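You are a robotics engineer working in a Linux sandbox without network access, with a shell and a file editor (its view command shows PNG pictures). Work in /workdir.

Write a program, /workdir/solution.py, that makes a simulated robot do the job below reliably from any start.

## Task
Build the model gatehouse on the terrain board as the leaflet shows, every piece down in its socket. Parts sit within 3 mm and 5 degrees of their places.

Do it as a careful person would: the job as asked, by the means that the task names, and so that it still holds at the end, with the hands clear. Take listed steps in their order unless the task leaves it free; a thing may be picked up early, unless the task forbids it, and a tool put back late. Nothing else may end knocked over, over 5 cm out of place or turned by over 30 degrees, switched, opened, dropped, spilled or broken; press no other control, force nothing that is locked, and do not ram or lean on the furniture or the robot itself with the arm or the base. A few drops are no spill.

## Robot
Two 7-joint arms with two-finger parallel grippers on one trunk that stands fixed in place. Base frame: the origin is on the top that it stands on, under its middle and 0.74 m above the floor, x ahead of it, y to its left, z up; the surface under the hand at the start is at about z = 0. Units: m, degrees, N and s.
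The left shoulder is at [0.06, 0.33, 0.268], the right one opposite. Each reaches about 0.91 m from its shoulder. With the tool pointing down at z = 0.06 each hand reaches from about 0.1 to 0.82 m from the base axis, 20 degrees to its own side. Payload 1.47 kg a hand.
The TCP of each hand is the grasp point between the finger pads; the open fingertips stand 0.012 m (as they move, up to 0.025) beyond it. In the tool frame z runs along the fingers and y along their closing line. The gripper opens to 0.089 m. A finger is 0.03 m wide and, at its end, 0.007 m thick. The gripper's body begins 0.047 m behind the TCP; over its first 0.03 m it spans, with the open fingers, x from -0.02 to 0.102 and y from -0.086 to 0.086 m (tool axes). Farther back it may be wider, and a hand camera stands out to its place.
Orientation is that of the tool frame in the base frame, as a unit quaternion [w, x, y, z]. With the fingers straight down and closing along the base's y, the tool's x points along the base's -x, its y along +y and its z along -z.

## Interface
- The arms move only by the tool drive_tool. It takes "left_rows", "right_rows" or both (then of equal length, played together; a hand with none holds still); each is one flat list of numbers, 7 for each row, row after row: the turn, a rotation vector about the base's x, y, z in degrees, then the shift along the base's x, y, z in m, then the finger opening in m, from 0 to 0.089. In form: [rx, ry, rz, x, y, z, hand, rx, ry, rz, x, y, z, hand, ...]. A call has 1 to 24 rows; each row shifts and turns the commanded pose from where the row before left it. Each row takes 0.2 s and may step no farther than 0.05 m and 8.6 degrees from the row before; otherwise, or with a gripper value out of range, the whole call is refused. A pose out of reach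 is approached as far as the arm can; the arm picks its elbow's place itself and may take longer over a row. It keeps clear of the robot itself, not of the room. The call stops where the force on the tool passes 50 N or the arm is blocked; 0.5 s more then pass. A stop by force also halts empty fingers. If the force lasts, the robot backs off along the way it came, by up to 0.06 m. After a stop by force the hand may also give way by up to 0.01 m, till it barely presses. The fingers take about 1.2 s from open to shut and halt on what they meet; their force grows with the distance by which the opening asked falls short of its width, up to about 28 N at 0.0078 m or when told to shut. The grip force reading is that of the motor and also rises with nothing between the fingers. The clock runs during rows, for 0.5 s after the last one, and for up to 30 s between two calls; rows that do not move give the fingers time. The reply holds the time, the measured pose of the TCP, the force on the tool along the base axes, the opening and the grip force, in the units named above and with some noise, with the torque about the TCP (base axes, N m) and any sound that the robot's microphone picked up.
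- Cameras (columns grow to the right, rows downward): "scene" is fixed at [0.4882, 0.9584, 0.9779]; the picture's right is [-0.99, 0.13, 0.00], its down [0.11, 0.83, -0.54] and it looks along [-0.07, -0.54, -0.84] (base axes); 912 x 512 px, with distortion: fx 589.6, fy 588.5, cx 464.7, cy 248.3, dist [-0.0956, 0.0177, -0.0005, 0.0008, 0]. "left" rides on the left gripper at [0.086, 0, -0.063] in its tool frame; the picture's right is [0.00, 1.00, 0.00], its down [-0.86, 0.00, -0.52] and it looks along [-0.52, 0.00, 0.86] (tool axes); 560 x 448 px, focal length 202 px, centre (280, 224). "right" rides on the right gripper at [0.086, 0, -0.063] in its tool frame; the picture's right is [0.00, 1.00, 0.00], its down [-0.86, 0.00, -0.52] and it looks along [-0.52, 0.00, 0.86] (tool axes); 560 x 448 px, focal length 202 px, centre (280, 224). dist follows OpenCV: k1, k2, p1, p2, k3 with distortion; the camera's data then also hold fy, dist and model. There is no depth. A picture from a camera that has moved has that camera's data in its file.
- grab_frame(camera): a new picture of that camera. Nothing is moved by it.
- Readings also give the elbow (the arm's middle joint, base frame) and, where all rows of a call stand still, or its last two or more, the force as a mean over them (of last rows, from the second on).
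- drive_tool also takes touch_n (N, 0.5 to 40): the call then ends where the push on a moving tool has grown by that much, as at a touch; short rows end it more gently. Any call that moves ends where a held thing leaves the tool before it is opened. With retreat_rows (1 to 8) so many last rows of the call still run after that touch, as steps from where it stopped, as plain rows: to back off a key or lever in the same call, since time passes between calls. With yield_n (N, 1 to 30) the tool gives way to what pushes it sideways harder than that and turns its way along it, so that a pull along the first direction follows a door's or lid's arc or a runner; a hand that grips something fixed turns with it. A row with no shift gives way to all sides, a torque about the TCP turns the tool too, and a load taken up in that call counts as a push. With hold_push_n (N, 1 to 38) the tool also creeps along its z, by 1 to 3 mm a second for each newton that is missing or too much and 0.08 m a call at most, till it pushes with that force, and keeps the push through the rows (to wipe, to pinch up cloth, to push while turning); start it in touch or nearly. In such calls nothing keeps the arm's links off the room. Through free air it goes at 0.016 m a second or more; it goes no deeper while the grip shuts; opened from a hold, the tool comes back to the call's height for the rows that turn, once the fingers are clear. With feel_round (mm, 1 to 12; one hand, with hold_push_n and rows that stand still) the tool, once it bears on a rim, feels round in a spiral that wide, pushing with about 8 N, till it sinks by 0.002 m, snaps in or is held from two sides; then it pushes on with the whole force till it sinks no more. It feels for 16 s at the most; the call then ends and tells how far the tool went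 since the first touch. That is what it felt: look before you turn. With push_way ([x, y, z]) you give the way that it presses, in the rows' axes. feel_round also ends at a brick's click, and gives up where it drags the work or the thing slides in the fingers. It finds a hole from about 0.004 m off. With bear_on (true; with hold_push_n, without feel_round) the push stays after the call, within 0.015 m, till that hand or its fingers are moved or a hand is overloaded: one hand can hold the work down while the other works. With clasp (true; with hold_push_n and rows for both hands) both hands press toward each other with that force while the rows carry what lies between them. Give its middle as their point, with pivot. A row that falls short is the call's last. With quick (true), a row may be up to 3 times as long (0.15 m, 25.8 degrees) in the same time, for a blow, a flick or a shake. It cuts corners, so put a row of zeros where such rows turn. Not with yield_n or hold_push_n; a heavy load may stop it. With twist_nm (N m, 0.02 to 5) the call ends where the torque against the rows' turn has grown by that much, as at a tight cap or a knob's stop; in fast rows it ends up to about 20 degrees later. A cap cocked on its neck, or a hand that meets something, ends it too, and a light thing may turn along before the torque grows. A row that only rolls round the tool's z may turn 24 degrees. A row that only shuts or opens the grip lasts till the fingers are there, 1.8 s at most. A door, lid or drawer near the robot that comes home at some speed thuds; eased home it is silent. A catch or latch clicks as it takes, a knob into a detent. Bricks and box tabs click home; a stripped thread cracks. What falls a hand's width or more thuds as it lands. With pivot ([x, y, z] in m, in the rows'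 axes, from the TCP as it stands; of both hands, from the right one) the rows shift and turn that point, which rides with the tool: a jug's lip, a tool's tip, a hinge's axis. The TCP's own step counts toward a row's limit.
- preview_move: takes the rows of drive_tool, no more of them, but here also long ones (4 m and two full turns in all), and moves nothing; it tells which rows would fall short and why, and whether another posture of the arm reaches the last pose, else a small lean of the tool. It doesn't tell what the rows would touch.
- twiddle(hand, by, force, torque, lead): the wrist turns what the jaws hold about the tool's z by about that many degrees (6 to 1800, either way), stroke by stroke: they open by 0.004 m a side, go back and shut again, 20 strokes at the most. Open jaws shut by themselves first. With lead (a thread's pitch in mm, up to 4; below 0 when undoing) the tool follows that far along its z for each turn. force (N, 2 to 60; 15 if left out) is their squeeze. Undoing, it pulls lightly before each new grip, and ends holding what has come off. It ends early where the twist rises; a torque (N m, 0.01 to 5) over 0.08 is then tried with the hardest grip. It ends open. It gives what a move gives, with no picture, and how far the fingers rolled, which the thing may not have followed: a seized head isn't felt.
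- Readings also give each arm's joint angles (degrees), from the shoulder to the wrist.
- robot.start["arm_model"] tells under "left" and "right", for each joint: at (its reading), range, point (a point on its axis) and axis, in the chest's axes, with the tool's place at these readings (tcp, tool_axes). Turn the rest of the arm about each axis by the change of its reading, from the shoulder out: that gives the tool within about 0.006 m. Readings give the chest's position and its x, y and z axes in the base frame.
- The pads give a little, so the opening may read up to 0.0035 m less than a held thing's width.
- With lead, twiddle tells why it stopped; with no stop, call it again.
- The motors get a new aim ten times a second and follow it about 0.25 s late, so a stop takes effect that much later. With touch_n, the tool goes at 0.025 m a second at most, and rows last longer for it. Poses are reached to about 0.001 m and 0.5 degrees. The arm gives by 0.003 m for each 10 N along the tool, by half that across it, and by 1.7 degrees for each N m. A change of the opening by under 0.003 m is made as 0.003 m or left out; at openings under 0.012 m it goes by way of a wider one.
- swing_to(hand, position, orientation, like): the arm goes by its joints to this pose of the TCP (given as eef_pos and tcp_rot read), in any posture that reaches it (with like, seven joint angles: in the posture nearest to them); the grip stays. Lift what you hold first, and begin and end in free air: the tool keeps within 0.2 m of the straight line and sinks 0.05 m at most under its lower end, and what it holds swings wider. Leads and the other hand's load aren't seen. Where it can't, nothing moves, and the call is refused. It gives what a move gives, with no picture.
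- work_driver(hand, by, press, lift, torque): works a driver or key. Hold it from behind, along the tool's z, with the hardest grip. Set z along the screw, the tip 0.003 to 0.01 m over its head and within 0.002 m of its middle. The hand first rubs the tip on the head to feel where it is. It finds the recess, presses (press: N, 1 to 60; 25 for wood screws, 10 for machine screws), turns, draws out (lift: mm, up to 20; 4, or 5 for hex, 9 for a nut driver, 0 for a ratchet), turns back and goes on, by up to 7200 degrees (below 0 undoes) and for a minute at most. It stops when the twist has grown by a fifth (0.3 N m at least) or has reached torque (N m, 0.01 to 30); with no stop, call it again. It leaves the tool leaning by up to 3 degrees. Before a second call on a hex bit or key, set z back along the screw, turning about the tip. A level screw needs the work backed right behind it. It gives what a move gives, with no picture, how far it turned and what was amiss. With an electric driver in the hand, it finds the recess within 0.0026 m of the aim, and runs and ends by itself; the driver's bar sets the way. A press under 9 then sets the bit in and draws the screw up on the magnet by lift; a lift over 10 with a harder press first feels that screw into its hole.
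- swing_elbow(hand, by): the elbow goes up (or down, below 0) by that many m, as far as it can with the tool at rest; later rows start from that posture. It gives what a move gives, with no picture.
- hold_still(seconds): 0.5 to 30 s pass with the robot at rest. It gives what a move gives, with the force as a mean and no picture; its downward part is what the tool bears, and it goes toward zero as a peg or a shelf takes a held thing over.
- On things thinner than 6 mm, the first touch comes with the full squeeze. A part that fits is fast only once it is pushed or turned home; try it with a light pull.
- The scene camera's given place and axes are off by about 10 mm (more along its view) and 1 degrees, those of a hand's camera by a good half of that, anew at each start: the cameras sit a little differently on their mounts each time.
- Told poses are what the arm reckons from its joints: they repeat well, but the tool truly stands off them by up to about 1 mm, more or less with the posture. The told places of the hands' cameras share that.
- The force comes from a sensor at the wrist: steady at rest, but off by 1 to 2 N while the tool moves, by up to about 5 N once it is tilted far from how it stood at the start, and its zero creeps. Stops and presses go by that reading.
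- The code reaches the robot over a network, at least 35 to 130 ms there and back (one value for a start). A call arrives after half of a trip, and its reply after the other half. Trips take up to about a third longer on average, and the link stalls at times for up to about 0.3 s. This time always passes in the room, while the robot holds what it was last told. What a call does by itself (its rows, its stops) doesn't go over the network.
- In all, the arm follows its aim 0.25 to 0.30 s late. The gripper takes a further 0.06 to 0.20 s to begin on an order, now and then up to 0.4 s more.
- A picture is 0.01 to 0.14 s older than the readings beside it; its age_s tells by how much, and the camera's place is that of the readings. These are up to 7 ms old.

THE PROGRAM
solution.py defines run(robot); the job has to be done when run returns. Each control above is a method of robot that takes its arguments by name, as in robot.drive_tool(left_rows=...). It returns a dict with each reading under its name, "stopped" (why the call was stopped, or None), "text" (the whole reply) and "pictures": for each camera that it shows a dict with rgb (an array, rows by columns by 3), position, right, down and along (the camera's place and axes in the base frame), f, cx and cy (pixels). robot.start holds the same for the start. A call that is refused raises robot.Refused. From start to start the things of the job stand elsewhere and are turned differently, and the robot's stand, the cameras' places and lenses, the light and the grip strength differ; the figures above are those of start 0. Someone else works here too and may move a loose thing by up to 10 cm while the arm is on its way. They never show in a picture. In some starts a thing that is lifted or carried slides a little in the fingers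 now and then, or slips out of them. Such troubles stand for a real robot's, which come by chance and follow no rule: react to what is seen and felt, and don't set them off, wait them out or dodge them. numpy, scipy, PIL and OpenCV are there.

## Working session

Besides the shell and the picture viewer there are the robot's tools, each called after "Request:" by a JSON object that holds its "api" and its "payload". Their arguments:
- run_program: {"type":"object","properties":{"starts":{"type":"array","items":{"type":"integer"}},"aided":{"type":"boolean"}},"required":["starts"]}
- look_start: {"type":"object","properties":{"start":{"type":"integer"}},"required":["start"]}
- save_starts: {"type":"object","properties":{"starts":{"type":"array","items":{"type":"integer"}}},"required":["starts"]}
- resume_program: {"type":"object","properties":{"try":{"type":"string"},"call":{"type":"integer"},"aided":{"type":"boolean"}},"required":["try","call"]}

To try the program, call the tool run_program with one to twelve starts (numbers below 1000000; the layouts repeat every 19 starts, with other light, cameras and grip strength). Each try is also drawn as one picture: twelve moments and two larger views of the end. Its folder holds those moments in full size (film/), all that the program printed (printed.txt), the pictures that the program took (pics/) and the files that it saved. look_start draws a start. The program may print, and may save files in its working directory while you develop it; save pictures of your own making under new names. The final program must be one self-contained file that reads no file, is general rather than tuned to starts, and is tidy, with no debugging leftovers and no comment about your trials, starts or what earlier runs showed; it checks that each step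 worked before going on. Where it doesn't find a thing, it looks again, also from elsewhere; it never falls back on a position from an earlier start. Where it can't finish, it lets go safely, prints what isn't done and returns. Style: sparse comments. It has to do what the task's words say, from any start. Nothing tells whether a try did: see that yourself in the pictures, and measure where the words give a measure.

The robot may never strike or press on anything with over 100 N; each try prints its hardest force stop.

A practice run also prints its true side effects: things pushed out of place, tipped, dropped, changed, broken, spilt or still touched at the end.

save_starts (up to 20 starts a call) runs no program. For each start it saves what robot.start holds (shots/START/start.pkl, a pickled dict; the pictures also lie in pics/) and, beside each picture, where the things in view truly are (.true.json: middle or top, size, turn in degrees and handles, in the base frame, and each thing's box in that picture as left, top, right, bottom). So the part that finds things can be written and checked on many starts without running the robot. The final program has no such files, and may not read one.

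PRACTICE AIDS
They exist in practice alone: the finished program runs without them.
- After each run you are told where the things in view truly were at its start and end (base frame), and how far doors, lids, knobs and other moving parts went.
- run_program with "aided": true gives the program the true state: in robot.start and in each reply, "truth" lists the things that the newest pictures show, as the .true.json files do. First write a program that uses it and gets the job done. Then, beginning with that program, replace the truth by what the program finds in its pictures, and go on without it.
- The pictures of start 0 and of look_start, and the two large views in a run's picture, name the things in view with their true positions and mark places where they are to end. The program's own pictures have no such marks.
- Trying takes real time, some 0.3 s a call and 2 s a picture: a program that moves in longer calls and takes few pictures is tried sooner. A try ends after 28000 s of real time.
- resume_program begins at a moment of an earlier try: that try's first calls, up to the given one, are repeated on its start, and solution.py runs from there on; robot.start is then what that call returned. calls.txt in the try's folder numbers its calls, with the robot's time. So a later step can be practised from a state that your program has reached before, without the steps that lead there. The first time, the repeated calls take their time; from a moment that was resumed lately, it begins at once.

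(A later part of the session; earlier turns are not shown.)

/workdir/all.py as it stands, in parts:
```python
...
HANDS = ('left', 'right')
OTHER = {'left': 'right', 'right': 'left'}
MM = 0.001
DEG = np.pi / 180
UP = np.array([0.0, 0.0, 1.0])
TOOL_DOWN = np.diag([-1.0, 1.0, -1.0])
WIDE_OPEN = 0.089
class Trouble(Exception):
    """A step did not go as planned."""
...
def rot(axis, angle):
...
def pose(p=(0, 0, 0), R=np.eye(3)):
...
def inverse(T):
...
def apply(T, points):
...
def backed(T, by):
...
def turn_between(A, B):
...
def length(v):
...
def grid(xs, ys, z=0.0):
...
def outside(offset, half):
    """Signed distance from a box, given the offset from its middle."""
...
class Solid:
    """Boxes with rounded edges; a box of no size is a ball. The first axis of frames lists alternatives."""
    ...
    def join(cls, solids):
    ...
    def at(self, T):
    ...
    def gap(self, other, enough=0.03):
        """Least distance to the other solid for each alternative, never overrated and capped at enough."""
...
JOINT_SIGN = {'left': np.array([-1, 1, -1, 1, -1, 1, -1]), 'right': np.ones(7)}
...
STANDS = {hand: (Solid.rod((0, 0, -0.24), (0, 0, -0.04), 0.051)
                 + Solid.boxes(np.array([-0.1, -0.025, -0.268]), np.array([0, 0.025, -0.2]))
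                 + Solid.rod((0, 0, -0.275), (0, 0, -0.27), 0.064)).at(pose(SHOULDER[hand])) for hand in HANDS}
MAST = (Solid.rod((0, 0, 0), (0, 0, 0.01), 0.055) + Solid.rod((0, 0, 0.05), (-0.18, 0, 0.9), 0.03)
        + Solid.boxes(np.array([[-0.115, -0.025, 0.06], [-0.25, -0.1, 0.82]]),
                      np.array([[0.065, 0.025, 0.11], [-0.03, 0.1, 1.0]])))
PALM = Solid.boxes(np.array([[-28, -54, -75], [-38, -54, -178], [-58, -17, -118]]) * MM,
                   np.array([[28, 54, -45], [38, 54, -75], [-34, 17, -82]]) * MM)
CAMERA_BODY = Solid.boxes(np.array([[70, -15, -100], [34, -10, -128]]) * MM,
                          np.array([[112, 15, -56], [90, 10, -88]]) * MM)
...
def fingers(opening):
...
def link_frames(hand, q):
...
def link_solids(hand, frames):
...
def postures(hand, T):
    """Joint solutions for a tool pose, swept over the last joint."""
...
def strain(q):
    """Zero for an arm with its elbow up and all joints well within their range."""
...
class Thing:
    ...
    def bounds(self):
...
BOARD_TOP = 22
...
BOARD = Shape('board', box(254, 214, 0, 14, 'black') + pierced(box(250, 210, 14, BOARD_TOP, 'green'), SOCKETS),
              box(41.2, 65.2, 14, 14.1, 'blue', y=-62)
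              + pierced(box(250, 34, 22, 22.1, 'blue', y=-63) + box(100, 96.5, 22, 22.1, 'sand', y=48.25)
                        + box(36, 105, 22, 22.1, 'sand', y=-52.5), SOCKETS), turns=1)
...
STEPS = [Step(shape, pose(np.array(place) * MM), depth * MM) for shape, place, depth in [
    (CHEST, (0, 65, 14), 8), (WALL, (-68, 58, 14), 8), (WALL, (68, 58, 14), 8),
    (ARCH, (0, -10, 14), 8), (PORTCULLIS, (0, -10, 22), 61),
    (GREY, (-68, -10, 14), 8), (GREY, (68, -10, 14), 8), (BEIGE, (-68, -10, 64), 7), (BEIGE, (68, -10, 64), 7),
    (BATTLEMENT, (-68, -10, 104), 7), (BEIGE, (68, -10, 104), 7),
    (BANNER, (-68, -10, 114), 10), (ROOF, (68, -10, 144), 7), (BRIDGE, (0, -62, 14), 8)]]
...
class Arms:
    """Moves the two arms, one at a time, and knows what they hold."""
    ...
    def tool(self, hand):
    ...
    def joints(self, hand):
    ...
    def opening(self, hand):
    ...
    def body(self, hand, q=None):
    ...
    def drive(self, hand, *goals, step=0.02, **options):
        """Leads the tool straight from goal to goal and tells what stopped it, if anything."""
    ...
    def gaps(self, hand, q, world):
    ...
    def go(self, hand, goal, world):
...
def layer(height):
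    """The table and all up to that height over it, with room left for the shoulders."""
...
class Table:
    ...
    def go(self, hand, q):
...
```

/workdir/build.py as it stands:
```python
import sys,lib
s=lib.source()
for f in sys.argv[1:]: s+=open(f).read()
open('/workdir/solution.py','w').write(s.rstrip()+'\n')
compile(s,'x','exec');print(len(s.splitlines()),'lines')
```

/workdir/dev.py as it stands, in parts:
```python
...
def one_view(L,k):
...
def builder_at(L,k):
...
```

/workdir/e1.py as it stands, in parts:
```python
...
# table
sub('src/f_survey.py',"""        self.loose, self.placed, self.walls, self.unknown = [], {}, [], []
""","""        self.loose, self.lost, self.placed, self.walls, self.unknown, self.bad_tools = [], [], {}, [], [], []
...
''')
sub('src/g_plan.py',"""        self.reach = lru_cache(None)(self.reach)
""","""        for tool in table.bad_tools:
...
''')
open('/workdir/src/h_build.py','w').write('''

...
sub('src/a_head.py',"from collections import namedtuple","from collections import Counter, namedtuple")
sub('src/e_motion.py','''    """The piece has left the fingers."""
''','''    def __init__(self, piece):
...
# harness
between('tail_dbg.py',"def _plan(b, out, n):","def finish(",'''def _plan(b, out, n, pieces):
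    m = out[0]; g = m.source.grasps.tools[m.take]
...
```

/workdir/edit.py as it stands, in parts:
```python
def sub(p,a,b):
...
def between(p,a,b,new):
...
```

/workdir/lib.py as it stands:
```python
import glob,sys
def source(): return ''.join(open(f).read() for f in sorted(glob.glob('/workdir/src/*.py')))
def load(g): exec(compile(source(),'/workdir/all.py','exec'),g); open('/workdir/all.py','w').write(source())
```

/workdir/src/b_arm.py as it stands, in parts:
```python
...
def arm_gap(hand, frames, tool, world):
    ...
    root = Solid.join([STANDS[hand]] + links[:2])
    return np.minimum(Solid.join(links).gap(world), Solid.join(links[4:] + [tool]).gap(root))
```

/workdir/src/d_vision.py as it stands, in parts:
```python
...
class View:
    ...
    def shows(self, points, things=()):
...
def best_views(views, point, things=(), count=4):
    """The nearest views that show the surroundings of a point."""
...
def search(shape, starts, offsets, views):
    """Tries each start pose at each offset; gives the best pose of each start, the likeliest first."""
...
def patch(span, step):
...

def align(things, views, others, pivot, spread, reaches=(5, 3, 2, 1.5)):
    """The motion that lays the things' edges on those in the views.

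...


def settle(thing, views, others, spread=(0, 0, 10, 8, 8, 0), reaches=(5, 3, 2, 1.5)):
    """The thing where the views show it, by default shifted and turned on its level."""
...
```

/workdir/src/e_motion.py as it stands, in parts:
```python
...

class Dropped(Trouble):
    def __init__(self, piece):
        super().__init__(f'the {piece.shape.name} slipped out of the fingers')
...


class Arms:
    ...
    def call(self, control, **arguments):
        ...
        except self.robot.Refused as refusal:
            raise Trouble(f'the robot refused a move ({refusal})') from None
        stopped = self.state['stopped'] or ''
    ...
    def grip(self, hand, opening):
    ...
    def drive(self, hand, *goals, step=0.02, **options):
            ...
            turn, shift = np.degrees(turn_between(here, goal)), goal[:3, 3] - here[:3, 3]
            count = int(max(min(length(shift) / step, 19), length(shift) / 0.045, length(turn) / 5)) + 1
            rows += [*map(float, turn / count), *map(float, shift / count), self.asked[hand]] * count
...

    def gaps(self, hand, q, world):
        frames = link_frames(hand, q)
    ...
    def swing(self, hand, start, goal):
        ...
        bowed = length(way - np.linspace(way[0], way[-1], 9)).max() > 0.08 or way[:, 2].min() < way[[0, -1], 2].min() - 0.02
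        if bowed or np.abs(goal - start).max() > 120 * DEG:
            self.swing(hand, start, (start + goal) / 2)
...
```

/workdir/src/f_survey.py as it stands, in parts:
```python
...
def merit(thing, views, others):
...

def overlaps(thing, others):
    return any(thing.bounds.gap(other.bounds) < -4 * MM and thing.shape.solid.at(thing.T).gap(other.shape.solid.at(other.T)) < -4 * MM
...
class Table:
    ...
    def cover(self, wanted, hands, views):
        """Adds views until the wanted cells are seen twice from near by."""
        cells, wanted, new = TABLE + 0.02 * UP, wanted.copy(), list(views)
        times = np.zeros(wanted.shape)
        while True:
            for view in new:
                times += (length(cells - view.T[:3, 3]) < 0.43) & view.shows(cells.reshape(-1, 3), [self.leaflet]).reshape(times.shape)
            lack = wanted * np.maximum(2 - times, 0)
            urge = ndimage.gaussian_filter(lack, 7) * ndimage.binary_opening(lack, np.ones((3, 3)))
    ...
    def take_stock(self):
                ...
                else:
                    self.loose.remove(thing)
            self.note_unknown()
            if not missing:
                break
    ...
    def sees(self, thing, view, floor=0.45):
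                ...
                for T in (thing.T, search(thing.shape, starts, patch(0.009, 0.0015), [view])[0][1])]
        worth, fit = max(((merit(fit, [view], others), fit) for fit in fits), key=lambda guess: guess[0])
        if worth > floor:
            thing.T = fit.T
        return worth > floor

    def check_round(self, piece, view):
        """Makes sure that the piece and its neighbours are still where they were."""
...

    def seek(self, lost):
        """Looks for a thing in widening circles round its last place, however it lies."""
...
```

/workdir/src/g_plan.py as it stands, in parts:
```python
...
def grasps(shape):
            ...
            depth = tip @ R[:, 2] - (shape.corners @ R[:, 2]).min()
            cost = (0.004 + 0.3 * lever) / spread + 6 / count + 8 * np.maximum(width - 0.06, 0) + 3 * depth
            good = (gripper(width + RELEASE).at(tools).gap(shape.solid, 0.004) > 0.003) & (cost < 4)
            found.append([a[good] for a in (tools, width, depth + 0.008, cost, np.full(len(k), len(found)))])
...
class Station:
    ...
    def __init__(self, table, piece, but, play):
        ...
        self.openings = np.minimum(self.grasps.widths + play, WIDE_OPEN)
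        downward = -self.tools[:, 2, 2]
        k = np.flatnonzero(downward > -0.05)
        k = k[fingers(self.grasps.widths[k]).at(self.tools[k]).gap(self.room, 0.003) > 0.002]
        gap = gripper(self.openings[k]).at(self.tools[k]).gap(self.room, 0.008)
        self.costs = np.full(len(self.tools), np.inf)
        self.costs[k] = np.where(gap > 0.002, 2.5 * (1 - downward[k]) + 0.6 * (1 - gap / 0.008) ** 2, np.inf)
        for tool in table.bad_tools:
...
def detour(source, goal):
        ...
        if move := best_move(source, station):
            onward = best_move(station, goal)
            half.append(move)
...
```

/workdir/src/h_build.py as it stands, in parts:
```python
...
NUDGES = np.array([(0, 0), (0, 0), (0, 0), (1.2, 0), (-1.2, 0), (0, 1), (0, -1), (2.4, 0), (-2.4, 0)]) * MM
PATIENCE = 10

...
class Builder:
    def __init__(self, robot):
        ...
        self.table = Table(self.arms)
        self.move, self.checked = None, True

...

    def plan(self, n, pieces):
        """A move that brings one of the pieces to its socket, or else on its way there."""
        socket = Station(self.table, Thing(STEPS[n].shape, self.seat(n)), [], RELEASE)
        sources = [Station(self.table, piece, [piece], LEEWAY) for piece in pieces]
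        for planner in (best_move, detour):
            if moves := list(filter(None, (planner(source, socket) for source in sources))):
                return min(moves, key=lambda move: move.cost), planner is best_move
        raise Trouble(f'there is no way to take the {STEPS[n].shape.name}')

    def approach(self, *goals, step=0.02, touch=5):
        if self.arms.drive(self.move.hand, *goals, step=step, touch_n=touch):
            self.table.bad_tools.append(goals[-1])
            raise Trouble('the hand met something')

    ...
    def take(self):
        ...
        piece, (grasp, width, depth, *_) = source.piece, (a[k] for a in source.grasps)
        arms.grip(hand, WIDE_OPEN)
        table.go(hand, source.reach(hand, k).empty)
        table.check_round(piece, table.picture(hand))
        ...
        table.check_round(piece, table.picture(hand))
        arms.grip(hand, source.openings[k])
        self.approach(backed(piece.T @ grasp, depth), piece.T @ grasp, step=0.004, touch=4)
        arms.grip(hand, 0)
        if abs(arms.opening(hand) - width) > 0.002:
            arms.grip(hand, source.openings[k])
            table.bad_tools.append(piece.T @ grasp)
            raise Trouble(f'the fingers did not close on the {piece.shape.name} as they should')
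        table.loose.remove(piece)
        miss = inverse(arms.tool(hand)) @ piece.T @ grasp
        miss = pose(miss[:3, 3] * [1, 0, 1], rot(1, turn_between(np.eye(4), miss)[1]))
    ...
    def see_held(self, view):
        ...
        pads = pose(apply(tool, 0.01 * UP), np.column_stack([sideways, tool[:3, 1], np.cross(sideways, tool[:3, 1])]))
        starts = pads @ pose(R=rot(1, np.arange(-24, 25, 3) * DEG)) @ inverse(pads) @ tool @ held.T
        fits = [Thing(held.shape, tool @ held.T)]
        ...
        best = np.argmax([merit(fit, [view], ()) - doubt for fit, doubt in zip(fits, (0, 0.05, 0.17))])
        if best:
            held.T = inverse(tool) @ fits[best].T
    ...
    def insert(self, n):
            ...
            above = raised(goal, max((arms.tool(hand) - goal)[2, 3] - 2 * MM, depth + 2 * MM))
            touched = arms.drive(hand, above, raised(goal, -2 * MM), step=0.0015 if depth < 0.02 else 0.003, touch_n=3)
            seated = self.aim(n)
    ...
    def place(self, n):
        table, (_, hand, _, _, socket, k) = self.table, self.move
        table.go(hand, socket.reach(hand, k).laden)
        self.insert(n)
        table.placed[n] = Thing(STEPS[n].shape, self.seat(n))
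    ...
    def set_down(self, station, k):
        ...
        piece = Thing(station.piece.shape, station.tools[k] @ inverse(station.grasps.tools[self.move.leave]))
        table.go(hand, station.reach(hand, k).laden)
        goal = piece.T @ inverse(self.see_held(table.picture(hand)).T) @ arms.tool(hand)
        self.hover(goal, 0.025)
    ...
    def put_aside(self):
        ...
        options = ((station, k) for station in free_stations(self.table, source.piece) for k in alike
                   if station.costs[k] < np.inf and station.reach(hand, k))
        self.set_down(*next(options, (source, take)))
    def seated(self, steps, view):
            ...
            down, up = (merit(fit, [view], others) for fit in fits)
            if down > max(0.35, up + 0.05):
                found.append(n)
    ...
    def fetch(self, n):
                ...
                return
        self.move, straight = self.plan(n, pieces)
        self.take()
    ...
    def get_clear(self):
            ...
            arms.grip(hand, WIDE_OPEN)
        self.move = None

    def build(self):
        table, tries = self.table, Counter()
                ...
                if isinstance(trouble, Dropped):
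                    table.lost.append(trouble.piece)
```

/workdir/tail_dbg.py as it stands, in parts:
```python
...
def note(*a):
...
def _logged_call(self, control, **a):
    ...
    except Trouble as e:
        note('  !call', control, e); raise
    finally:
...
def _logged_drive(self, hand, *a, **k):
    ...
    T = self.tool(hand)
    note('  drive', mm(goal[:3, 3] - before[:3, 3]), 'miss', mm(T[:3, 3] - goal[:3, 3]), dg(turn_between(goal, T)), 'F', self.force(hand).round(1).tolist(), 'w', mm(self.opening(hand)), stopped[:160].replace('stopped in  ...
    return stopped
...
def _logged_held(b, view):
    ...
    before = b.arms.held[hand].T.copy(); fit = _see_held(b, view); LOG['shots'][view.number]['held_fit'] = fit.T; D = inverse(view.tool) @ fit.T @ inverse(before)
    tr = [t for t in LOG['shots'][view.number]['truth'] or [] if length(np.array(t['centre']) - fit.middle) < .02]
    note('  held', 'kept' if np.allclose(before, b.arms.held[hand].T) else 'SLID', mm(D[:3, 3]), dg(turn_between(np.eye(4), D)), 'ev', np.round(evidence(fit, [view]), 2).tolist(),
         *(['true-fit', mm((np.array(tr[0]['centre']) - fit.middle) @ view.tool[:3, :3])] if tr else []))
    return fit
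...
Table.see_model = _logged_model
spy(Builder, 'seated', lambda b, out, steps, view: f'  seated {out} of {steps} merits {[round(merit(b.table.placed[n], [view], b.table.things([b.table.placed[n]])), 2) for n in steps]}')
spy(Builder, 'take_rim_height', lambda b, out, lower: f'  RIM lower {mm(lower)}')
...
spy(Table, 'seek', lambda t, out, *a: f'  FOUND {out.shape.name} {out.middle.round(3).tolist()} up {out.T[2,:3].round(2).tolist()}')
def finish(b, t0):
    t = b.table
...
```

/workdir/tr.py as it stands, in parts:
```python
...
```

```bash
cd /workdir && cat > tail_self.py <<'EOF'

import pickle
def run(robot):
    arms = Arms(robot); hand = 'left'; rnd = np.random.default_rng(1); out = []
    world = Solid.join([layer(0.1), MAST, arms.body('right')])
    home = np.radians([-10, -25, 0, 135, 0, 70, 0])
    arms.go(hand, home, world)
    def parts(q):
        F = link_frames(hand, q); L = link_solids(hand, F); w = arms.opening(hand)
        return [[float(a.gap(b, .1).min()) for b in (STANDS[hand], L[0], L[1], L[2])] for a in (L[3], L[4], L[5], PALM.at(F[-1]), CAMERA_BODY.at(F[-1]), fingers(w).at(F[-1]))]
    while len(out) < 110:
        a = rnd.uniform(-0.5, 0.7); r = rnd.uniform(0.09, 0.24)
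        R = rot(2, rnd.uniform(0, 6.3)) @ rot(1, rnd.uniform(-45, 45) * DEG * rnd.integers(2)) @ TOOL_DOWN
        T = pose((0.06 + r * np.cos(a), 0.33 + r * np.sin(a), rnd.uniform(0.135, 0.2)), R)
        q = postures(hand, T)
        if not len(q): continue
        q = q[strain(q).argmin()]
        if np.abs(q - home).max() > 170 * DEG or strain(q) > 2: continue
        path = np.linspace(home, q, 15); g = arms.gaps(hand, path, world)
        if g.min() < 0.003 or g.min() < g[-1] - 0.002: continue
        P = np.array(parts(q)); P[0, 2:] = 1; P[1, 3] = 1
        if P.min() > 0.065: continue
        here = arms.tool(hand)
        pv = robot.preview_move(left_rows=[*np.degrees(turn_between(here, T)), *(T - here)[:3, 3], 0.089])['text']
        try:
            arms.state = robot.swing_to(hand=hand, position=T[:3, 3].tolist(), orientation=np.roll(Rotation.from_matrix(T[:3, :3]).as_quat(), 1).tolist(), like=(np.degrees(q) * JOINT_SIGN[hand]).tolist())
            got = arms.joints(hand); stopped = arms.state['stopped']
            H = link_frames(hand, home)[-1]
            try:
                arms.state = robot.swing_to(hand=hand, position=H[:3, 3].tolist(), orientation=np.roll(Rotation.from_matrix(H[:3, :3]).as_quat(), 1).tolist(), like=(np.degrees(home) * JOINT_SIGN[hand]).tolist())
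            except robot.Refused as e:
                print('back refused'); arms.drive(hand, H)
        except robot.Refused as e:
            got, stopped = None, str(e)
        out.append(dict(q=q, T=T, P=P, got=got, stopped=stopped, pv=pv))
        pickle.dump(out, open('self.pkl', 'wb'))
EOF
python3 build.py tail_self.py
```

```text
1662 lines
```

Request:
{"api": "run_program", "payload": {"starts": [6]}}

```text
start 6: the program ran to its end; ended at 600 s after 329 calls; force stops 0; side effects: none; picture: runs/013_start6/film.png
truly, at the start (base frame, m): grey tower storey middle [0.149, 0.203, 0.029], turned 99.0 degrees; grey tower storey middle [0.5, -0.178, 0.029], turned -24.0 degrees; beige tower storey middle [0.422, 0.41, 0.024], turned -3.0 degrees; beige tower storey middle [0.092, -0.145, 0.024], turned -6.0 degrees; beige tower storey middle [0.106, -0.064, 0.024], turned -65.0 degrees; battlement middle [0.383, 0.286, 0.015], turned 42.0 degrees; yellow banner middle [0.278, 0.376, 0.039], turned -151.0 degrees; red roof middle [0.51, -0.341, 0.029], turned 49.0 degrees; gate arch middle [0.347, 0.499, 0.035], turned -96.0 degrees; portcullis middle [0.208, 0.3, 0.044], turned -56.0 degrees; curtain wall middle [0.503, 0.149, 0.027], turned -160.0 degrees; curtain wall middle [0.35, -0.35, 0.027], turned -81.0 degrees; wooden bridge middle [0.485, -0.037, 0.009], turned -9.0 degrees; treasure chest middle [0.355, -0.211, 0.014], turned -33.0 degrees; gatehouse leaflet middle [0.667, -0.021, 0.133], turned -91.0 degrees; terrain board middle [0.315, 0.05, 0.011], turned -90.0 degrees
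truly, at the end (base frame, m): grey tower storey middle [0.149, 0.203, 0.029], turned 99.0 degrees; grey tower storey middle [0.5, -0.178, 0.029], turned -24.0 degrees; beige tower storey middle [0.422, 0.41, 0.024], turned -3.0 degrees; beige tower storey middle [0.092, -0.145, 0.024], turned -6.0 degrees; beige tower storey middle [0.106, -0.064, 0.024], turned -65.0 degrees; battlement middle [0.383, 0.286, 0.015], turned 42.0 degrees; yellow banner middle [0.278, 0.376, 0.039], turned -151.0 degrees; red roof middle [0.51, -0.341, 0.029], turned 49.0 degrees; gate arch middle [0.347, 0.499, 0.035], turned -96.0 degrees; portcullis middle [0.208, 0.3, 0.044], turned -56.0 degrees; curtain wall middle [0.503, 0.149, 0.027], turned -160.0 degrees; curtain wall middle [0.35, -0.35, 0.027], turned -81.0 degrees; wooden bridge middle [0.485, -0.037, 0.009], turned -9.0 degrees; treasure chest middle [0.355, -0.211, 0.014], turned -33.0 degrees; gatehouse leaflet middle [0.667, -0.021, 0.133], turned -91.0 degrees; terrain board middle [0.315, 0.05, 0.011], turned -90.0 degrees
```

```bash
cd /workdir && export OMP_NUM_THREADS=1 && cat > t25.py <<'EOF'
from dev import *
O=pickle.load(open('runs/013_start6/self.pkl','rb'))
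A=['L3','L4','L5','palm','cam','fing'];B=['stand','L0','L1','L2']
n=0
for o in sorted(O,key=lambda o:o['P'].min()):
    P=o['P'];i,j=np.unravel_index(P.argmin(),P.shape)
    dq=None if o['got'] is None else np.abs(np.degrees(o['got']-o['q'])).max().round(1)
    odd=o['got'] is None or dq>2 or o['stopped'] or 'short' in o['pv']
    if odd or n<25: print(round(P.min()*1000),A[i],B[j],'q4',round(np.degrees(o['q'][3])),'q6',round(np.degrees(o['q'][5])),dq,(o['stopped'] or '')[:20],'|',o['pv'][:150].replace('\n',' '))
    n+=1
EOF
python3 t25.py | cut -c1-210 | head -60
```

```text
7 fing L0 q4 173 q6 93 None it found no way ther | every row is in reach
7 fing stand q4 172 q6 94 None it found no way ther | left hand would fall short: row 1 (row 1: the arm would meet the robot's body; short by 0.016 m and 6.0 degrees; no clear posture reaches the last pos
8 palm L1 q4 176 q6 94 0.5  | every row is in reach
8 cam L0 q4 171 q6 81 1.2  | every row is in reach
8 cam L0 q4 166 q6 90 3.2  | every row is in reach
10 fing L0 q4 170 q6 84 1.9  | every row is in reach
11 fing stand q4 172 q6 82 0.2  | every row is in reach
11 fing L0 q4 175 q6 83 0.7  | every row is in reach
11 fing stand q4 176 q6 113 5.8  | every row is in reach
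13 fing L0 q4 171 q6 84 1.2  | every row is in reach
14 fing L0 q4 172 q6 88 1.4  | every row is in reach
15 palm L1 q4 176 q6 94 None it found no way ther | every row is in reach
15 fing L0 q4 169 q6 83 0.3  | every row is in reach
16 fing L0 q4 169 q6 84 0.6  | every row is in reach
17 palm L0 q4 167 q6 97 0.8  | every row is in reach
18 fing L0 q4 170 q6 84 1.0  | every row is in reach
18 cam stand q4 175 q6 71 1.5  | every row is in reach
18 cam L0 q4 163 q6 93 3.1  | every row is in reach
19 palm L0 q4 175 q6 90 0.7  | every row is in reach
19 palm L0 q4 172 q6 89 1.1  | every row is in reach
20 L4 L0 q4 176 q6 73 1.9  | every row is in reach
21 palm L0 q4 172 q6 91 0.7  | every row is in reach
21 fing stand q4 175 q6 87 1.8  | every row is in reach
21 fing stand q4 173 q6 78 0.9  | every row is in reach
22 palm L0 q4 176 q6 89 1.5  | every row is in reach
25 fing L0 q4 170 q6 82 2.3  | every row is in reach
35 palm L0 q4 176 q6 82 2.1  | every row is in reach
44 fing stand q4 161 q6 83 2.1  | every row is in reach
45 cam L0 q4 174 q6 64 2.2  | every row is in reach
46 cam L0 q4 168 q6 70 2.8  | every row is in reach
51 fing L0 q4 159 q6 91 2.4  | every row is in reach
```

```bash
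cd /workdir && cat > e2.py <<'EOF'
from edit import *
sub('src/b_arm.py',"Solid.join(links[4:] + [tool]).gap(root))","Solid.join(links[4:] + [tool]).gap(root, 0.036) - 0.006)")
sub('src/d_vision.py','''def align(things''','''def cube(span, step):
    return (patch(span, step)[:, None] + np.outer(np.arange(-span, span + 1e-6, step), UP)).reshape(-1, 3)


def align(things''')
sub('src/e_motion.py','''class Dropped(Trouble):
''','''class Refusal(Trouble):
    """The robot would not make a move."""


class Dropped(Trouble):
''')
sub('src/e_motion.py',"raise Trouble(f'the robot refused","raise Refusal(f'the robot refused")
between('src/e_motion.py',"            count = int(max(min(","    def gaps(",'''            count = int(max(length(shift) / step, length(turn) / 5)) + 1
            rows += [[*map(float, turn / count), *map(float, shift / count), self.asked[hand]]] * count
        for k in range(0, len(rows), 24):
            if stopped := self.call('drive_tool', **{hand + '_rows': sum(rows[k:k + 24], [])}, **options):
                break
        self.aimed[hand] = self.tool(hand) if stopped else between(goals[-1], self.tool(hand), 0.3)
        return stopped

''')
between('src/e_motion.py',"        if bowed or np.abs(goal","    def go(",'''        stride, stopped = np.abs(goal - start).max(), None
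        if not bowed and stride < 120 * DEG:
            with suppress(*[Refusal] * int(stride > 15 * DEG)):
                stopped = self.call('swing_to', hand=hand, position=way[-1].tolist(),
                                    orientation=np.roll(Rotation.from_matrix(tools[-1, :3, :3]).as_quat(), 1).tolist(),
                                    like=(np.degrees(goal) * JOINT_SIGN[hand]).tolist())
        if stopped is None:
            self.swing(hand, start, (start + goal) / 2)
            return self.swing(hand, (start + goal) / 2, goal)
        self.aimed[hand] = between(tools[-1], self.tool(hand), 0.3)
        off = max(length(a[:3, 3] - b[:3, 3]) for a, b in zip(link_frames(hand, goal), link_frames(hand, self.joints(hand))))
        if stopped or off > 0.04:
            raise Trouble(f'the arm did not get where it should ({stopped})')

''')
sub('src/f_survey.py','''def overlaps(thing''','''def tumbled(guess, views, things):
    """Poses near a guess, at any height and slant, each with its merit."""
    shape, middle, random = guess.shape, pose(guess.shape.middle), np.random.default_rng(0)
    starts = pose(guess.middle, Rotation.random(2000 // len(shape.turns), random).as_matrix()) @ inverse(middle)
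    found = search(shape, starts, cube(0.016, 0.008), views)
    for keep, angle, step in ((40, 7 * DEG, 0.004), (15, 3 * DEG, 0.002)):
        wobbles = middle @ pose(R=Rotation.from_rotvec(random.normal(0, angle, (12, 3))).as_matrix()) @ inverse(middle)
        found = search(shape, np.vstack([T @ wobbles for _, T in found[:keep]]), cube(2 * step, step), views)
    for _, T in search(shape, [guess.T], cube(0.012, 0.002), views) + found[:30:3]:
        fit = settle(settle(Thing(shape, T), views, things, (8, 8, 8, 5, 5, 5)), views, things, (4, 4, 4, 3, 3, 3))
        yield merit(fit, views, things), fit


def overlaps(thing''')
sub('src/f_survey.py',"""        cells, wanted, new = TABLE + 0.02 * UP, wanted.copy(), list(views)
        times = np.zeros(wanted.shape)
        while True:
            for view in new:
                times += (length(cells - view.T[:3, 3]) < 0.43) & view.shows(cells.reshape(-1, 3), [self.leaflet]).reshape(times.shape)
""","""        cells, wanted, new = TABLE + 0.025 * UP, wanted.copy(), list(views)
        times = np.zeros(wanted.shape)
        while True:
            for view in new:
                near = length(cells - view.T[:3, 3]) < 0.43
                times[near] += view.shows(cells[near], [self.leaflet, *self.placed.values()])
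""")
sub('src/f_survey.py',"""        worth, fit = max(((merit(fit, [view], others), fit) for fit in fits), key=lambda guess: guess[0])
        if worth > floor:
            thing.T = fit.T
        return worth > floor
""","""        worth = [merit(fit, [view], others) for fit in fits]
        best = int(worth[1] > worth[0] + 0.04)
        if worth[best] > floor:
            thing.T = fits[best].T
        return worth[best] > floor
""")
between('src/f_survey.py',"    def seek(self",None,'''    def study(self, guess, views):
        """Looks at a guess from near by; gives the thing as it really lies, if it is there."""
        shape, things, near = guess.shape, self.things(), best_views(views, guess.middle, self.things(), 1)
        for _ in range(4):
            if len(best_views(near, guess.middle, things)) < 3:
                near += filter(None, [self.look(guess.middle, 0.2, earlier=near)])
        views += near[1:]
        near = best_views(near, guess.middle, things) or near
        ground = TABLE + beside([self.board], 0)[..., None] * BOARD_TOP * MM * UP
        options = [(worth + 0.05, thing) for worth, thing in guesses(
            shape, shape.rests, near, ground, length(TABLE - guess.middle * [1, 1, 0]) < 0.05, things, 1)]
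        if max((worth for worth, _ in options), default=0) < 0.75:
            options += tumbled(guess, near, things)
        options = [option for option in options if option[0] > 0.47 and not overlaps(option[1], things)]
        return max(options, key=lambda option: option[0], default=(0, None))[1]

    def seek(self, lost):
        """Looks for a thing in widening circles round its last place, however it lies."""
        shape, distance = lost.shape, length(TABLE - lost.middle * [1, 1, 0])
        ground = TABLE + beside([self.board], 0)[..., None] * BOARD_TOP * MM * UP
        top, views = (self.open_top(0) | beside([self.board], 0.01)) & ~beside(self.loose, -0.005), []
        for radius in (0.05, 0.14, 0.25, 0.45, 0.8):
            self.cover(top & (distance < radius), HANDS, views)
            things = self.things([self.board])
            options = list(guesses(shape, shape.rests, views, ground, top & (distance < radius + 0.12), things, 5))
            options.append((merit(lost, best_views(views, lost.middle), things), lost))
            for _ in range(2):
                worth, guess = max(options, key=lambda option: option[0] - overlaps(option[1], things), default=(0, None))
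                if worth < 0.2:
                    break
                if thing := self.study(guess, views):
                    self.unknown = [solid for solid in self.unknown if solid.gap(Solid(pose([thing.middle]), 0.0)) > 0]
                    self.loose.append(thing)
                    return thing
                options = [option for option in options if length(option[1].middle - guess.middle) > 0.03]
                top &= length(TABLE - guess.middle * [1, 1, 0]) > 0.02
        raise Trouble(f'a {shape.name} was not found')
''')
sub('src/g_plan.py',"+ 3 * depth\n","+ 3 * depth + 2 * (width < 0.008)\n")
sub('src/g_plan.py',"(cost < 4)","(cost < 4.5)")
sub('src/g_plan.py',"onward = best_move(station, goal)","onward = best_move(station, goal) if goal else move")
between('src/h_build.py',"    def plan(self","    def approach(",'''    def plan(self, n, pieces):
        """A move that brings one of the pieces to its socket, or else on its way there."""
        table, seat = self.table, Thing(STEPS[n].shape, self.seat(n))
        ends = [(Station(table, piece, [piece], LEEWAY), piece.shape is seat.shape and Station(table, seat, [piece], RELEASE))
                for piece in pieces]
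        if moves := list(filter(None, (socket and best_move(source, socket) for source, socket in ends))):
            return min(moves, key=lambda move: move.cost), True
        for move in filter(None, itertools.starmap(detour, ends)):
            return move, False
        raise Trouble(f'there is no way to take the {pieces[0].shape.name}')

''')
sub('src/h_build.py',"""            self.table.bad_tools.append(goals[-1])
""","")
sub('src/h_build.py',"""        arms.grip(hand, WIDE_OPEN)
        table.go(hand, source.reach(hand, k).empty)""","""        self.goal = source.tools[k]
        arms.grip(hand, source.openings[k])
        table.go(hand, source.reach(hand, k).empty)""")
sub('src/h_build.py',"""        arms.grip(hand, source.openings[k])
        self.approach(backed(piece.T @ grasp, depth), piece.T @ grasp, step=0.004, touch=4)
        arms.grip(hand, 0)
        if abs(arms.opening(hand) - width) > 0.002:
            arms.grip(hand, source.openings[k])
            table.bad_tools.append(piece.T @ grasp)
            raise Trouble(f'the fingers did not close on the {piece.shape.name} as they should')
        table.loose.remove(piece)
""","""        table.lose(piece)
        self.approach(backed(piece.T @ grasp, depth), piece.T @ grasp, step=0.004, touch=4)
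        arms.grip(hand, 0)
        if abs(arms.opening(hand) - width) > 0.002:
            arms.grip(hand, source.openings[k])
            raise Trouble(f'the fingers did not close on the {piece.shape.name} as they should')
        table.lost.remove(piece)
""")
sub('src/f_survey.py',"""            self.loose.remove(thing)
            self.lost.append(thing)
        if gone:""","""            self.lose(thing)
        if gone:""")
sub('src/f_survey.py',"""    def check_round(self""","""    def lose(self, thing):
        self.loose.remove(thing)
        self.lost.append(thing)

    def check_round(self""")
between('src/h_build.py',"        starts = pads @ pose(R=rot(1","        if best:",'''        kept = tool @ held.T
        pitched = pads @ pose(R=rot(1, np.arange(-24, 25, 3) * DEG)) @ inverse(pads) @ kept
        fits = [Thing(held.shape, kept)]
        for starts, aside in (([kept], 0), (pitched, 0), (pitched, np.arange(-12, 13, 1.5))):
            slides = grid(aside * MM, np.arange(-30, 10) * MM).reshape(-1, 3) @ pads[:3, [0, 2, 1]].T
            fits.append(Thing(held.shape, search(held.shape, starts, slides, [view])[0][1]))
        for fit, (pitch, aside) in zip(fits, ((0.6, 0.2), (0.6, 0.1), (2, 0.1), (2, 1))):
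            fit.T = align([fit], [view], (), pads, (0.3, pitch, 0.5, aside, 1, 1.5), (3, 2, 1.5)) @ fit.T
        best = np.argmax([merit(fit, [view], ()) - doubt for fit, doubt in zip(fits, (0, 0.04, 0.13, 0.2))])
''')
sub('src/h_build.py',"step=0.0015 if depth < 0.02 else 0.003","step=0.0015")
sub('src/h_build.py',"""        table.go(hand, socket.reach(hand, k).laden)
""","""        self.goal = socket.tools[k]
        table.go(hand, socket.reach(hand, k).laden)
""")
sub('src/h_build.py',"""        table.go(hand, station.reach(hand, k).laden)
""","""        self.goal = station.tools[k]
        table.go(hand, station.reach(hand, k).laden)
""")
sub('src/h_build.py',"if station.costs[k] < np.inf and station.reach(hand, k))","if station.costs[k] < 2 + station.slant[k] and station.reach(hand, k))")
sub('src/g_plan.py',"""        downward = -self.tools[:, 2, 2]
        k = np.flatnonzero(downward > -0.05)
""","""        self.slant = 2.5 * (1 + self.tools[:, 2, 2])
        k = np.flatnonzero(self.slant < 2.6)
""")
sub('src/g_plan.py',"2.5 * (1 - downward[k]) + 0.6","self.slant[k] + 0.6")
sub('src/h_build.py',"if down > max(0.35, up + 0.05):","if down > max(0.35, up - 0.03):")
sub('src/h_build.py',"self.move, self.checked = None, True","self.move, self.goal, self.checked = None, None, True")
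sub('src/h_build.py',"PATIENCE = 10","PATIENCE = 15")
sub('src/h_build.py',"self.move, straight = self.plan(n, pieces)","""on_board = [thing for thing in table.loose if thing.bounds.gap(table.board.bounds.at(pose(0.01 * UP))) < 0
                    or outside(apply(inverse(table.board.T), thing.middle)[:2], BOARD.size[:2] / 2) < 0]
        self.move, straight = self.plan(n, on_board or pieces)""")
sub('src/h_build.py',"""                    table.lost.append(trouble.piece)
""","""                    table.lost.append(trouble.piece)
                elif self.goal is not None:
                    table.bad_tools.append(self.goal)
""")
sub('src/h_build.py',"""        self.move = None

    def build""","""        self.move = self.goal = None

    def build""")
sub('src/h_build.py',"""            arms.grip(hand, WIDE_OPEN)
""","""            if arms.asked[hand] == 0:
                arms.grip(hand, arms.grasped)
""")
sub('tail_dbg.py',"        note('  !call', control, e); raise","        note('  !call', control, e, *([a['hand'], 'from', np.degrees(self.joints(a['hand'])).round().tolist(), 'to', (np.array(a['like']) * JOINT_SIGN[a['hand']]).round().tolist(), 'other', np.degrees(self.joints(OTHER[a['hand']])).round().tolist()] if control == 'swing_to' else [])); raise")
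sub('tail_dbg.py',"stopped[:160].replace('stopped in row', 'STOP').replace('the force on the tool', ''))","'TOUCH' if 'as much as was asked' in stopped else stopped[:70])")
sub('tail_dbg.py',"view.tool[:3, :3])] if tr else []))","view.tool[:3, :3]), 'zspan', mm(np.ptp(tr[0]['foot_top_z']) - fit.shape.size[2])] if tr else []))")
sub('tail_dbg.py',"fit.middle) < .02]","fit.middle) < .03]")
sub('tail_dbg.py',"{[round(merit(b.table.placed[n], [view], b.table.things([b.table.placed[n]])), 2) for n in steps]}","{[round(float(merit(b.table.placed[n], [view], b.table.things([b.table.placed[n]]))), 2) for n in steps]}")
sub('tail_dbg.py',"def finish(","""spy(Table, 'study', lambda t, out, guess, views: f'  study {guess.middle.round(3).tolist()} -> {out and (out.middle.round(3).tolist(), round(float(merit(out, best_views(views, out.middle, t.things(), 3), t.things())), 2))}')
def finish(""")
EOF
python3 e2.py && python3 build.py tail_dbg.py && export OMP_NUM_THREADS=1 && cat > t26.py <<'EOF'
from dev import *
import sys
L=pickle.load(open(sys.argv[1]+'/log.pkl','rb'))
for k in map(int,sys.argv[2:]):
    b=builder_at(L,k);s=L['shots'][k];b.move=Move(0,s['name'],0,0,0,0);v=one_view(L,k)
    before=b.arms.held[s['name']].T.copy();t0=time.time();fit=b.see_held(v);D=inverse(v.tool)@fit.T@inverse(before)
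    tr=[t for t in s['truth'] or [] if length(np.array(t['centre'])-fit.middle)<.03]
    print(k,(D[:3,3]*1000).round(1),np.degrees(turn_between(np.eye(4),D)).round(1),round(merit(fit,[v],()),2),tr and (((np.array(tr[0]['centre'])-fit.middle)@v.tool[:3,:3]*1000).round(1),tr[0]['foot_top_z']),round(time.time()-t0,1))
EOF
python3 t26.py runs/012_start6 61; grep -B1 "held SLID" runs/011_start4/notes.txt | grep picture
```

```text
1791 lines
61 [-0.   0.5  9.5] [ 0.  -0.1  0.1] 0.52 (array([ 3. , -0.9, -2.5]), [0.101, 0.156]) 0.1
  picture 41 left
```

Request:
{"api": "run_program", "payload": {"starts": [1,4,6], "aided": true}}

```text
start 1: the program ran to its end; ended at 2127 s after 1062 calls; force stops 0; side effects: none; picture: runs/014_start1/film.png
truly, at the start (base frame, m): grey tower storey middle [0.563, 0.14, 0.029], turned -30.0 degrees; grey tower storey middle [0.146, -0.097, 0.029], turned 174.0 degrees; beige tower storey middle [0.532, 0.237, 0.024], turned -29.0 degrees; beige tower storey middle [0.265, -0.205, 0.024], turned -56.0 degrees; beige tower storey middle [0.047, 0.18, 0.024], turned -46.0 degrees; battlement middle [0.662, 0.256, 0.015], turned 106.0 degrees; yellow banner middle [0.232, 0.383, 0.039], turned 15.0 degrees; red roof middle [0.254, -0.061, 0.029], turned 149.0 degrees; gate arch middle [0.634, 0.485, 0.035], turned -34.0 degrees; portcullis middle [0.512, 0.396, 0.044], turned -113.0 degrees; curtain wall middle [0.471, 0.478, 0.027], turned -122.0 degrees; curtain wall middle [0.375, -0.009, 0.027], turned -27.0 degrees; wooden bridge middle [0.119, 0.025, 0.009], turned -37.0 degrees; treasure chest middle [0.098, 0.08, 0.014], turned 54.0 degrees; gatehouse leaflet middle [0.607, -0.072, 0.133],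 turned -145.0 degrees; slotted block middle [0.513, 0.396, 0.012], turned -113.0 degrees
truly, at the end (base frame, m): grey tower storey middle [0.37, 0.222, 0.044], turned 45.0 degrees; grey tower storey middle [0.26, -0.006, 0.029], turned 144.0 degrees; beige tower storey middle [0.532, 0.237, 0.024], turned -29.0 degrees; beige tower storey middle [0.265, -0.205, 0.024], turned -56.0 degrees; beige tower storey middle [0.047, 0.18, 0.024], turned -46.0 degrees; battlement middle [0.662, 0.256, 0.015], turned 106.0 degrees; yellow banner middle [0.232, 0.383, 0.039], turned 15.0 degrees; red roof middle [0.248, -0.084, 0.029], turned -170.0 degrees; gate arch middle [0.321, 0.173, 0.05], turned -136.0 degrees; portcullis middle [0.321, 0.173, 0.062], turned 44.0 degrees; curtain wall middle [0.322, 0.077, 0.041], turned -135.0 degrees; curtain wall middle [0.418, 0.173, 0.041], turned 45.0 degrees; wooden bridge middle [0.119, 0.025, 0.009], turned -37.0 degrees; treasure chest middle [0.375, 0.12, 0.028], turned -135.0 degrees; terrain board middle [0.329, 0.166, 0.011], turned -135.0 degrees; gatehouse leaflet middle [0.607, -0.072, 0.133], turned -145.0 degrees
Trouble: the fingers did not close on the chest as they should.
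Trouble: the grey storey slipped out of the fingers.
solution.py:602: RuntimeWarning: invalid value encountered in scalar divide
  found.append((score.max() / len(views), pose(offsets[score.argmax()]) @ T))
Trouble: the chest is not where it was.
Trouble: there is no way to take the portcullis.
Trouble: there is no way to take the portcullis.
Trouble: there is no way to take the portcullis.
Trouble: there is no way to take the portcullis.
Trouble: there is no way to take the portcullis.
Trouble: there is no way to take the portcullis.
Trouble: there is no way to take the portcullis.
Trouble: there is no way to take the portcullis.
Trouble: there is no way to take the portcullis.
Trouble: there is no way to take the portcullis.
Trouble: there is no way to take the portcullis.
Trouble: there is no way to take the portcullis.
Trouble: there is no way to take the portcullis.
Trouble: there is no way to take the portcullis.
Traceback (most recent call last):
  File "solution.py", line 1788, in run
    b.build(); b.table.make_way()
    ~~~~~~~^^
  File "solution.py", line 1671, in build
    raise Trouble('too many attempts came to nothing')
<run_path>.Trouble: too many attempts came to nothing

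rim hits 2 slides 0 placed 4 views 252 calls 812 time 2127.2 real 2334 cpu 718

start 4: the program ran to its end; ended at 1315 s after 886 calls; force stops 0; side effects: none; picture: runs/014_start4/film.png
truly, at the start (base frame, m): grey tower storey middle [0.513, 0.578, 0.029], turned -2.0 degrees; grey tower storey middle [0.529, 0.035, 0.029], turned -26.0 degrees; beige tower storey middle [0.374, 0.537, 0.024], turned 67.0 degrees; beige tower storey middle [0.13, 0.073, 0.024], turned -125.0 degrees; beige tower storey middle [0.362, 0.033, 0.024], turned -2.0 degrees; battlement middle [0.14, 0.453, 0.015], turned -80.0 degrees; yellow banner middle [0.493, 0.494, 0.039], turned 31.0 degrees; red roof middle [0.577, -0.062, 0.029], turned 3.0 degrees; gate arch middle [0.475, 0.41, 0.035], turned -42.0 degrees; portcullis middle [0.284, 0.559, 0.044], turned -90.0 degrees; curtain wall middle [0.286, 0.452, 0.027], turned 71.0 degrees; curtain wall middle [0.485, 0.253, 0.027], turned 9.0 degrees; wooden bridge middle [0.427, -0.231, 0.009], turned -107.0 degrees; treasure chest middle [0.485, -0.07, 0.014], turned 9.0 degrees; slotted block middle [0.285, 0.559, 0.012], turned -90.0 degrees; gatehouse leaflet middle [0.679, 0.256, 0.133], turned -89.0 degrees
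truly, at the end (base frame, m): grey tower storey middle [0.305, 0.182, 0.044], turned 0.0 degrees; grey tower storey middle [0.305, 0.318, 0.044], turned -90.0 degrees; beige tower storey middle [0.305, 0.317, 0.089], turned 0.0 degrees; beige tower storey middle [0.305, 0.181, 0.129], turned -90.0 degrees; beige tower storey middle [0.306, 0.181, 0.089], turned 0.0 degrees; battlement middle [0.304, 0.317, 0.12], turned -90.0 degrees; yellow banner middle [0.304, 0.317, 0.153], turned 90.0 degrees; red roof middle [0.305, 0.18, 0.174], turned -90.0 degrees; gate arch middle [0.305, 0.25, 0.05], turned -90.0 degrees; portcullis middle [0.305, 0.249, 0.062], turned 90.0 degrees; curtain wall middle [0.373, 0.182, 0.041], turned 90.0 degrees; curtain wall middle [0.373, 0.318, 0.041], turned 90.0 degrees; wooden bridge middle [0.254, 0.249, 0.027], turned 90.0 degrees; treasure chest middle [0.38, 0.249, 0.028], turned -90.0 degrees
Trouble: the grey storey slipped out of the fingers.
Trouble: the beige storey slipped out of the fingers.
Trouble: the roof does not go into its socket.
Trouble: the roof does not go into its socket.
Trouble: the bridge slipped out of the fingers.
rim hits 20 slides 10 placed 14 views 224 calls 664 time 1315.0 real 1392 cpu 144

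start 6: the program ran to its end; ended at 1578 s after 1056 calls; force stops 0; side effects: none; picture: runs/014_start6/film.png
truly, at the start (base frame, m): grey tower storey middle [0.149, 0.203, 0.029], turned 99.0 degrees; grey tower storey middle [0.5, -0.178, 0.029], turned -24.0 degrees; beige tower storey middle [0.422, 0.41, 0.024], turned -3.0 degrees; beige tower storey middle [0.092, -0.145, 0.024], turned -6.0 degrees; beige tower storey middle [0.106, -0.064, 0.024], turned -65.0 degrees; battlement middle [0.383, 0.286, 0.015], turned 42.0 degrees; yellow banner middle [0.278, 0.376, 0.039], turned -151.0 degrees; red roof middle [0.51, -0.341, 0.029], turned 49.0 degrees; gate arch middle [0.347, 0.499, 0.035], turned -96.0 degrees; portcullis middle [0.208, 0.3, 0.044], turned -56.0 degrees; curtain wall middle [0.503, 0.149, 0.027], turned -160.0 degrees; curtain wall middle [0.35, -0.35, 0.027], turned -81.0 degrees; wooden bridge middle [0.485, -0.037, 0.009], turned -9.0 degrees; treasure chest middle [0.355, -0.211, 0.014], turned -33.0 degrees; gatehouse leaflet middle [0.667, -0.021, 0.133], turned -91.0 degrees; terrain board middle [0.315, 0.05, 0.011], turned -90.0 degrees
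truly, at the end (base frame, m): grey tower storey middle [0.305, -0.017, 0.044], turned 90.0 degrees; grey tower storey middle [0.305, 0.118, 0.044], turned 180.0 degrees; beige tower storey middle [0.305, 0.118, 0.089], turned -90.0 degrees; beige tower storey middle [0.306, -0.016, 0.129], turned 0.0 degrees; beige tower storey middle [0.305, -0.017, 0.089], turned -90.0 degrees; battlement middle [0.305, 0.117, 0.12], turned 0.0 degrees; yellow banner middle [0.305, 0.118, 0.153], turned -90.0 degrees; red roof middle [0.305, -0.016, 0.174], turned 0.0 degrees; gate arch middle [0.306, 0.049, 0.05], turned -90.0 degrees; portcullis middle [0.306, 0.049, 0.062], turned -90.0 degrees; curtain wall middle [0.373, 0.118, 0.041], turned 89.0 degrees; curtain wall middle [0.373, -0.018, 0.041], turned 90.0 degrees; wooden bridge middle [0.253, 0.05, 0.027], turned -90.0 degrees; treasure chest middle [0.38, 0.05, 0.028], turned 90.0 degrees
Trouble: the grey storey sits badly in the fingers.
Trouble: the bridge sits badly in the fingers.
Trouble: the bridge does not go into its socket.
Trouble: the bridge sits badly in the fingers.
Trouble: the bridge slipped out of the fingers.
Trouble: the fingers did not close on the bridge as they should.
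rim hits 31 slides 16 placed 14 views 270 calls 788 time 1578.2 real 1688 cpu 146
```

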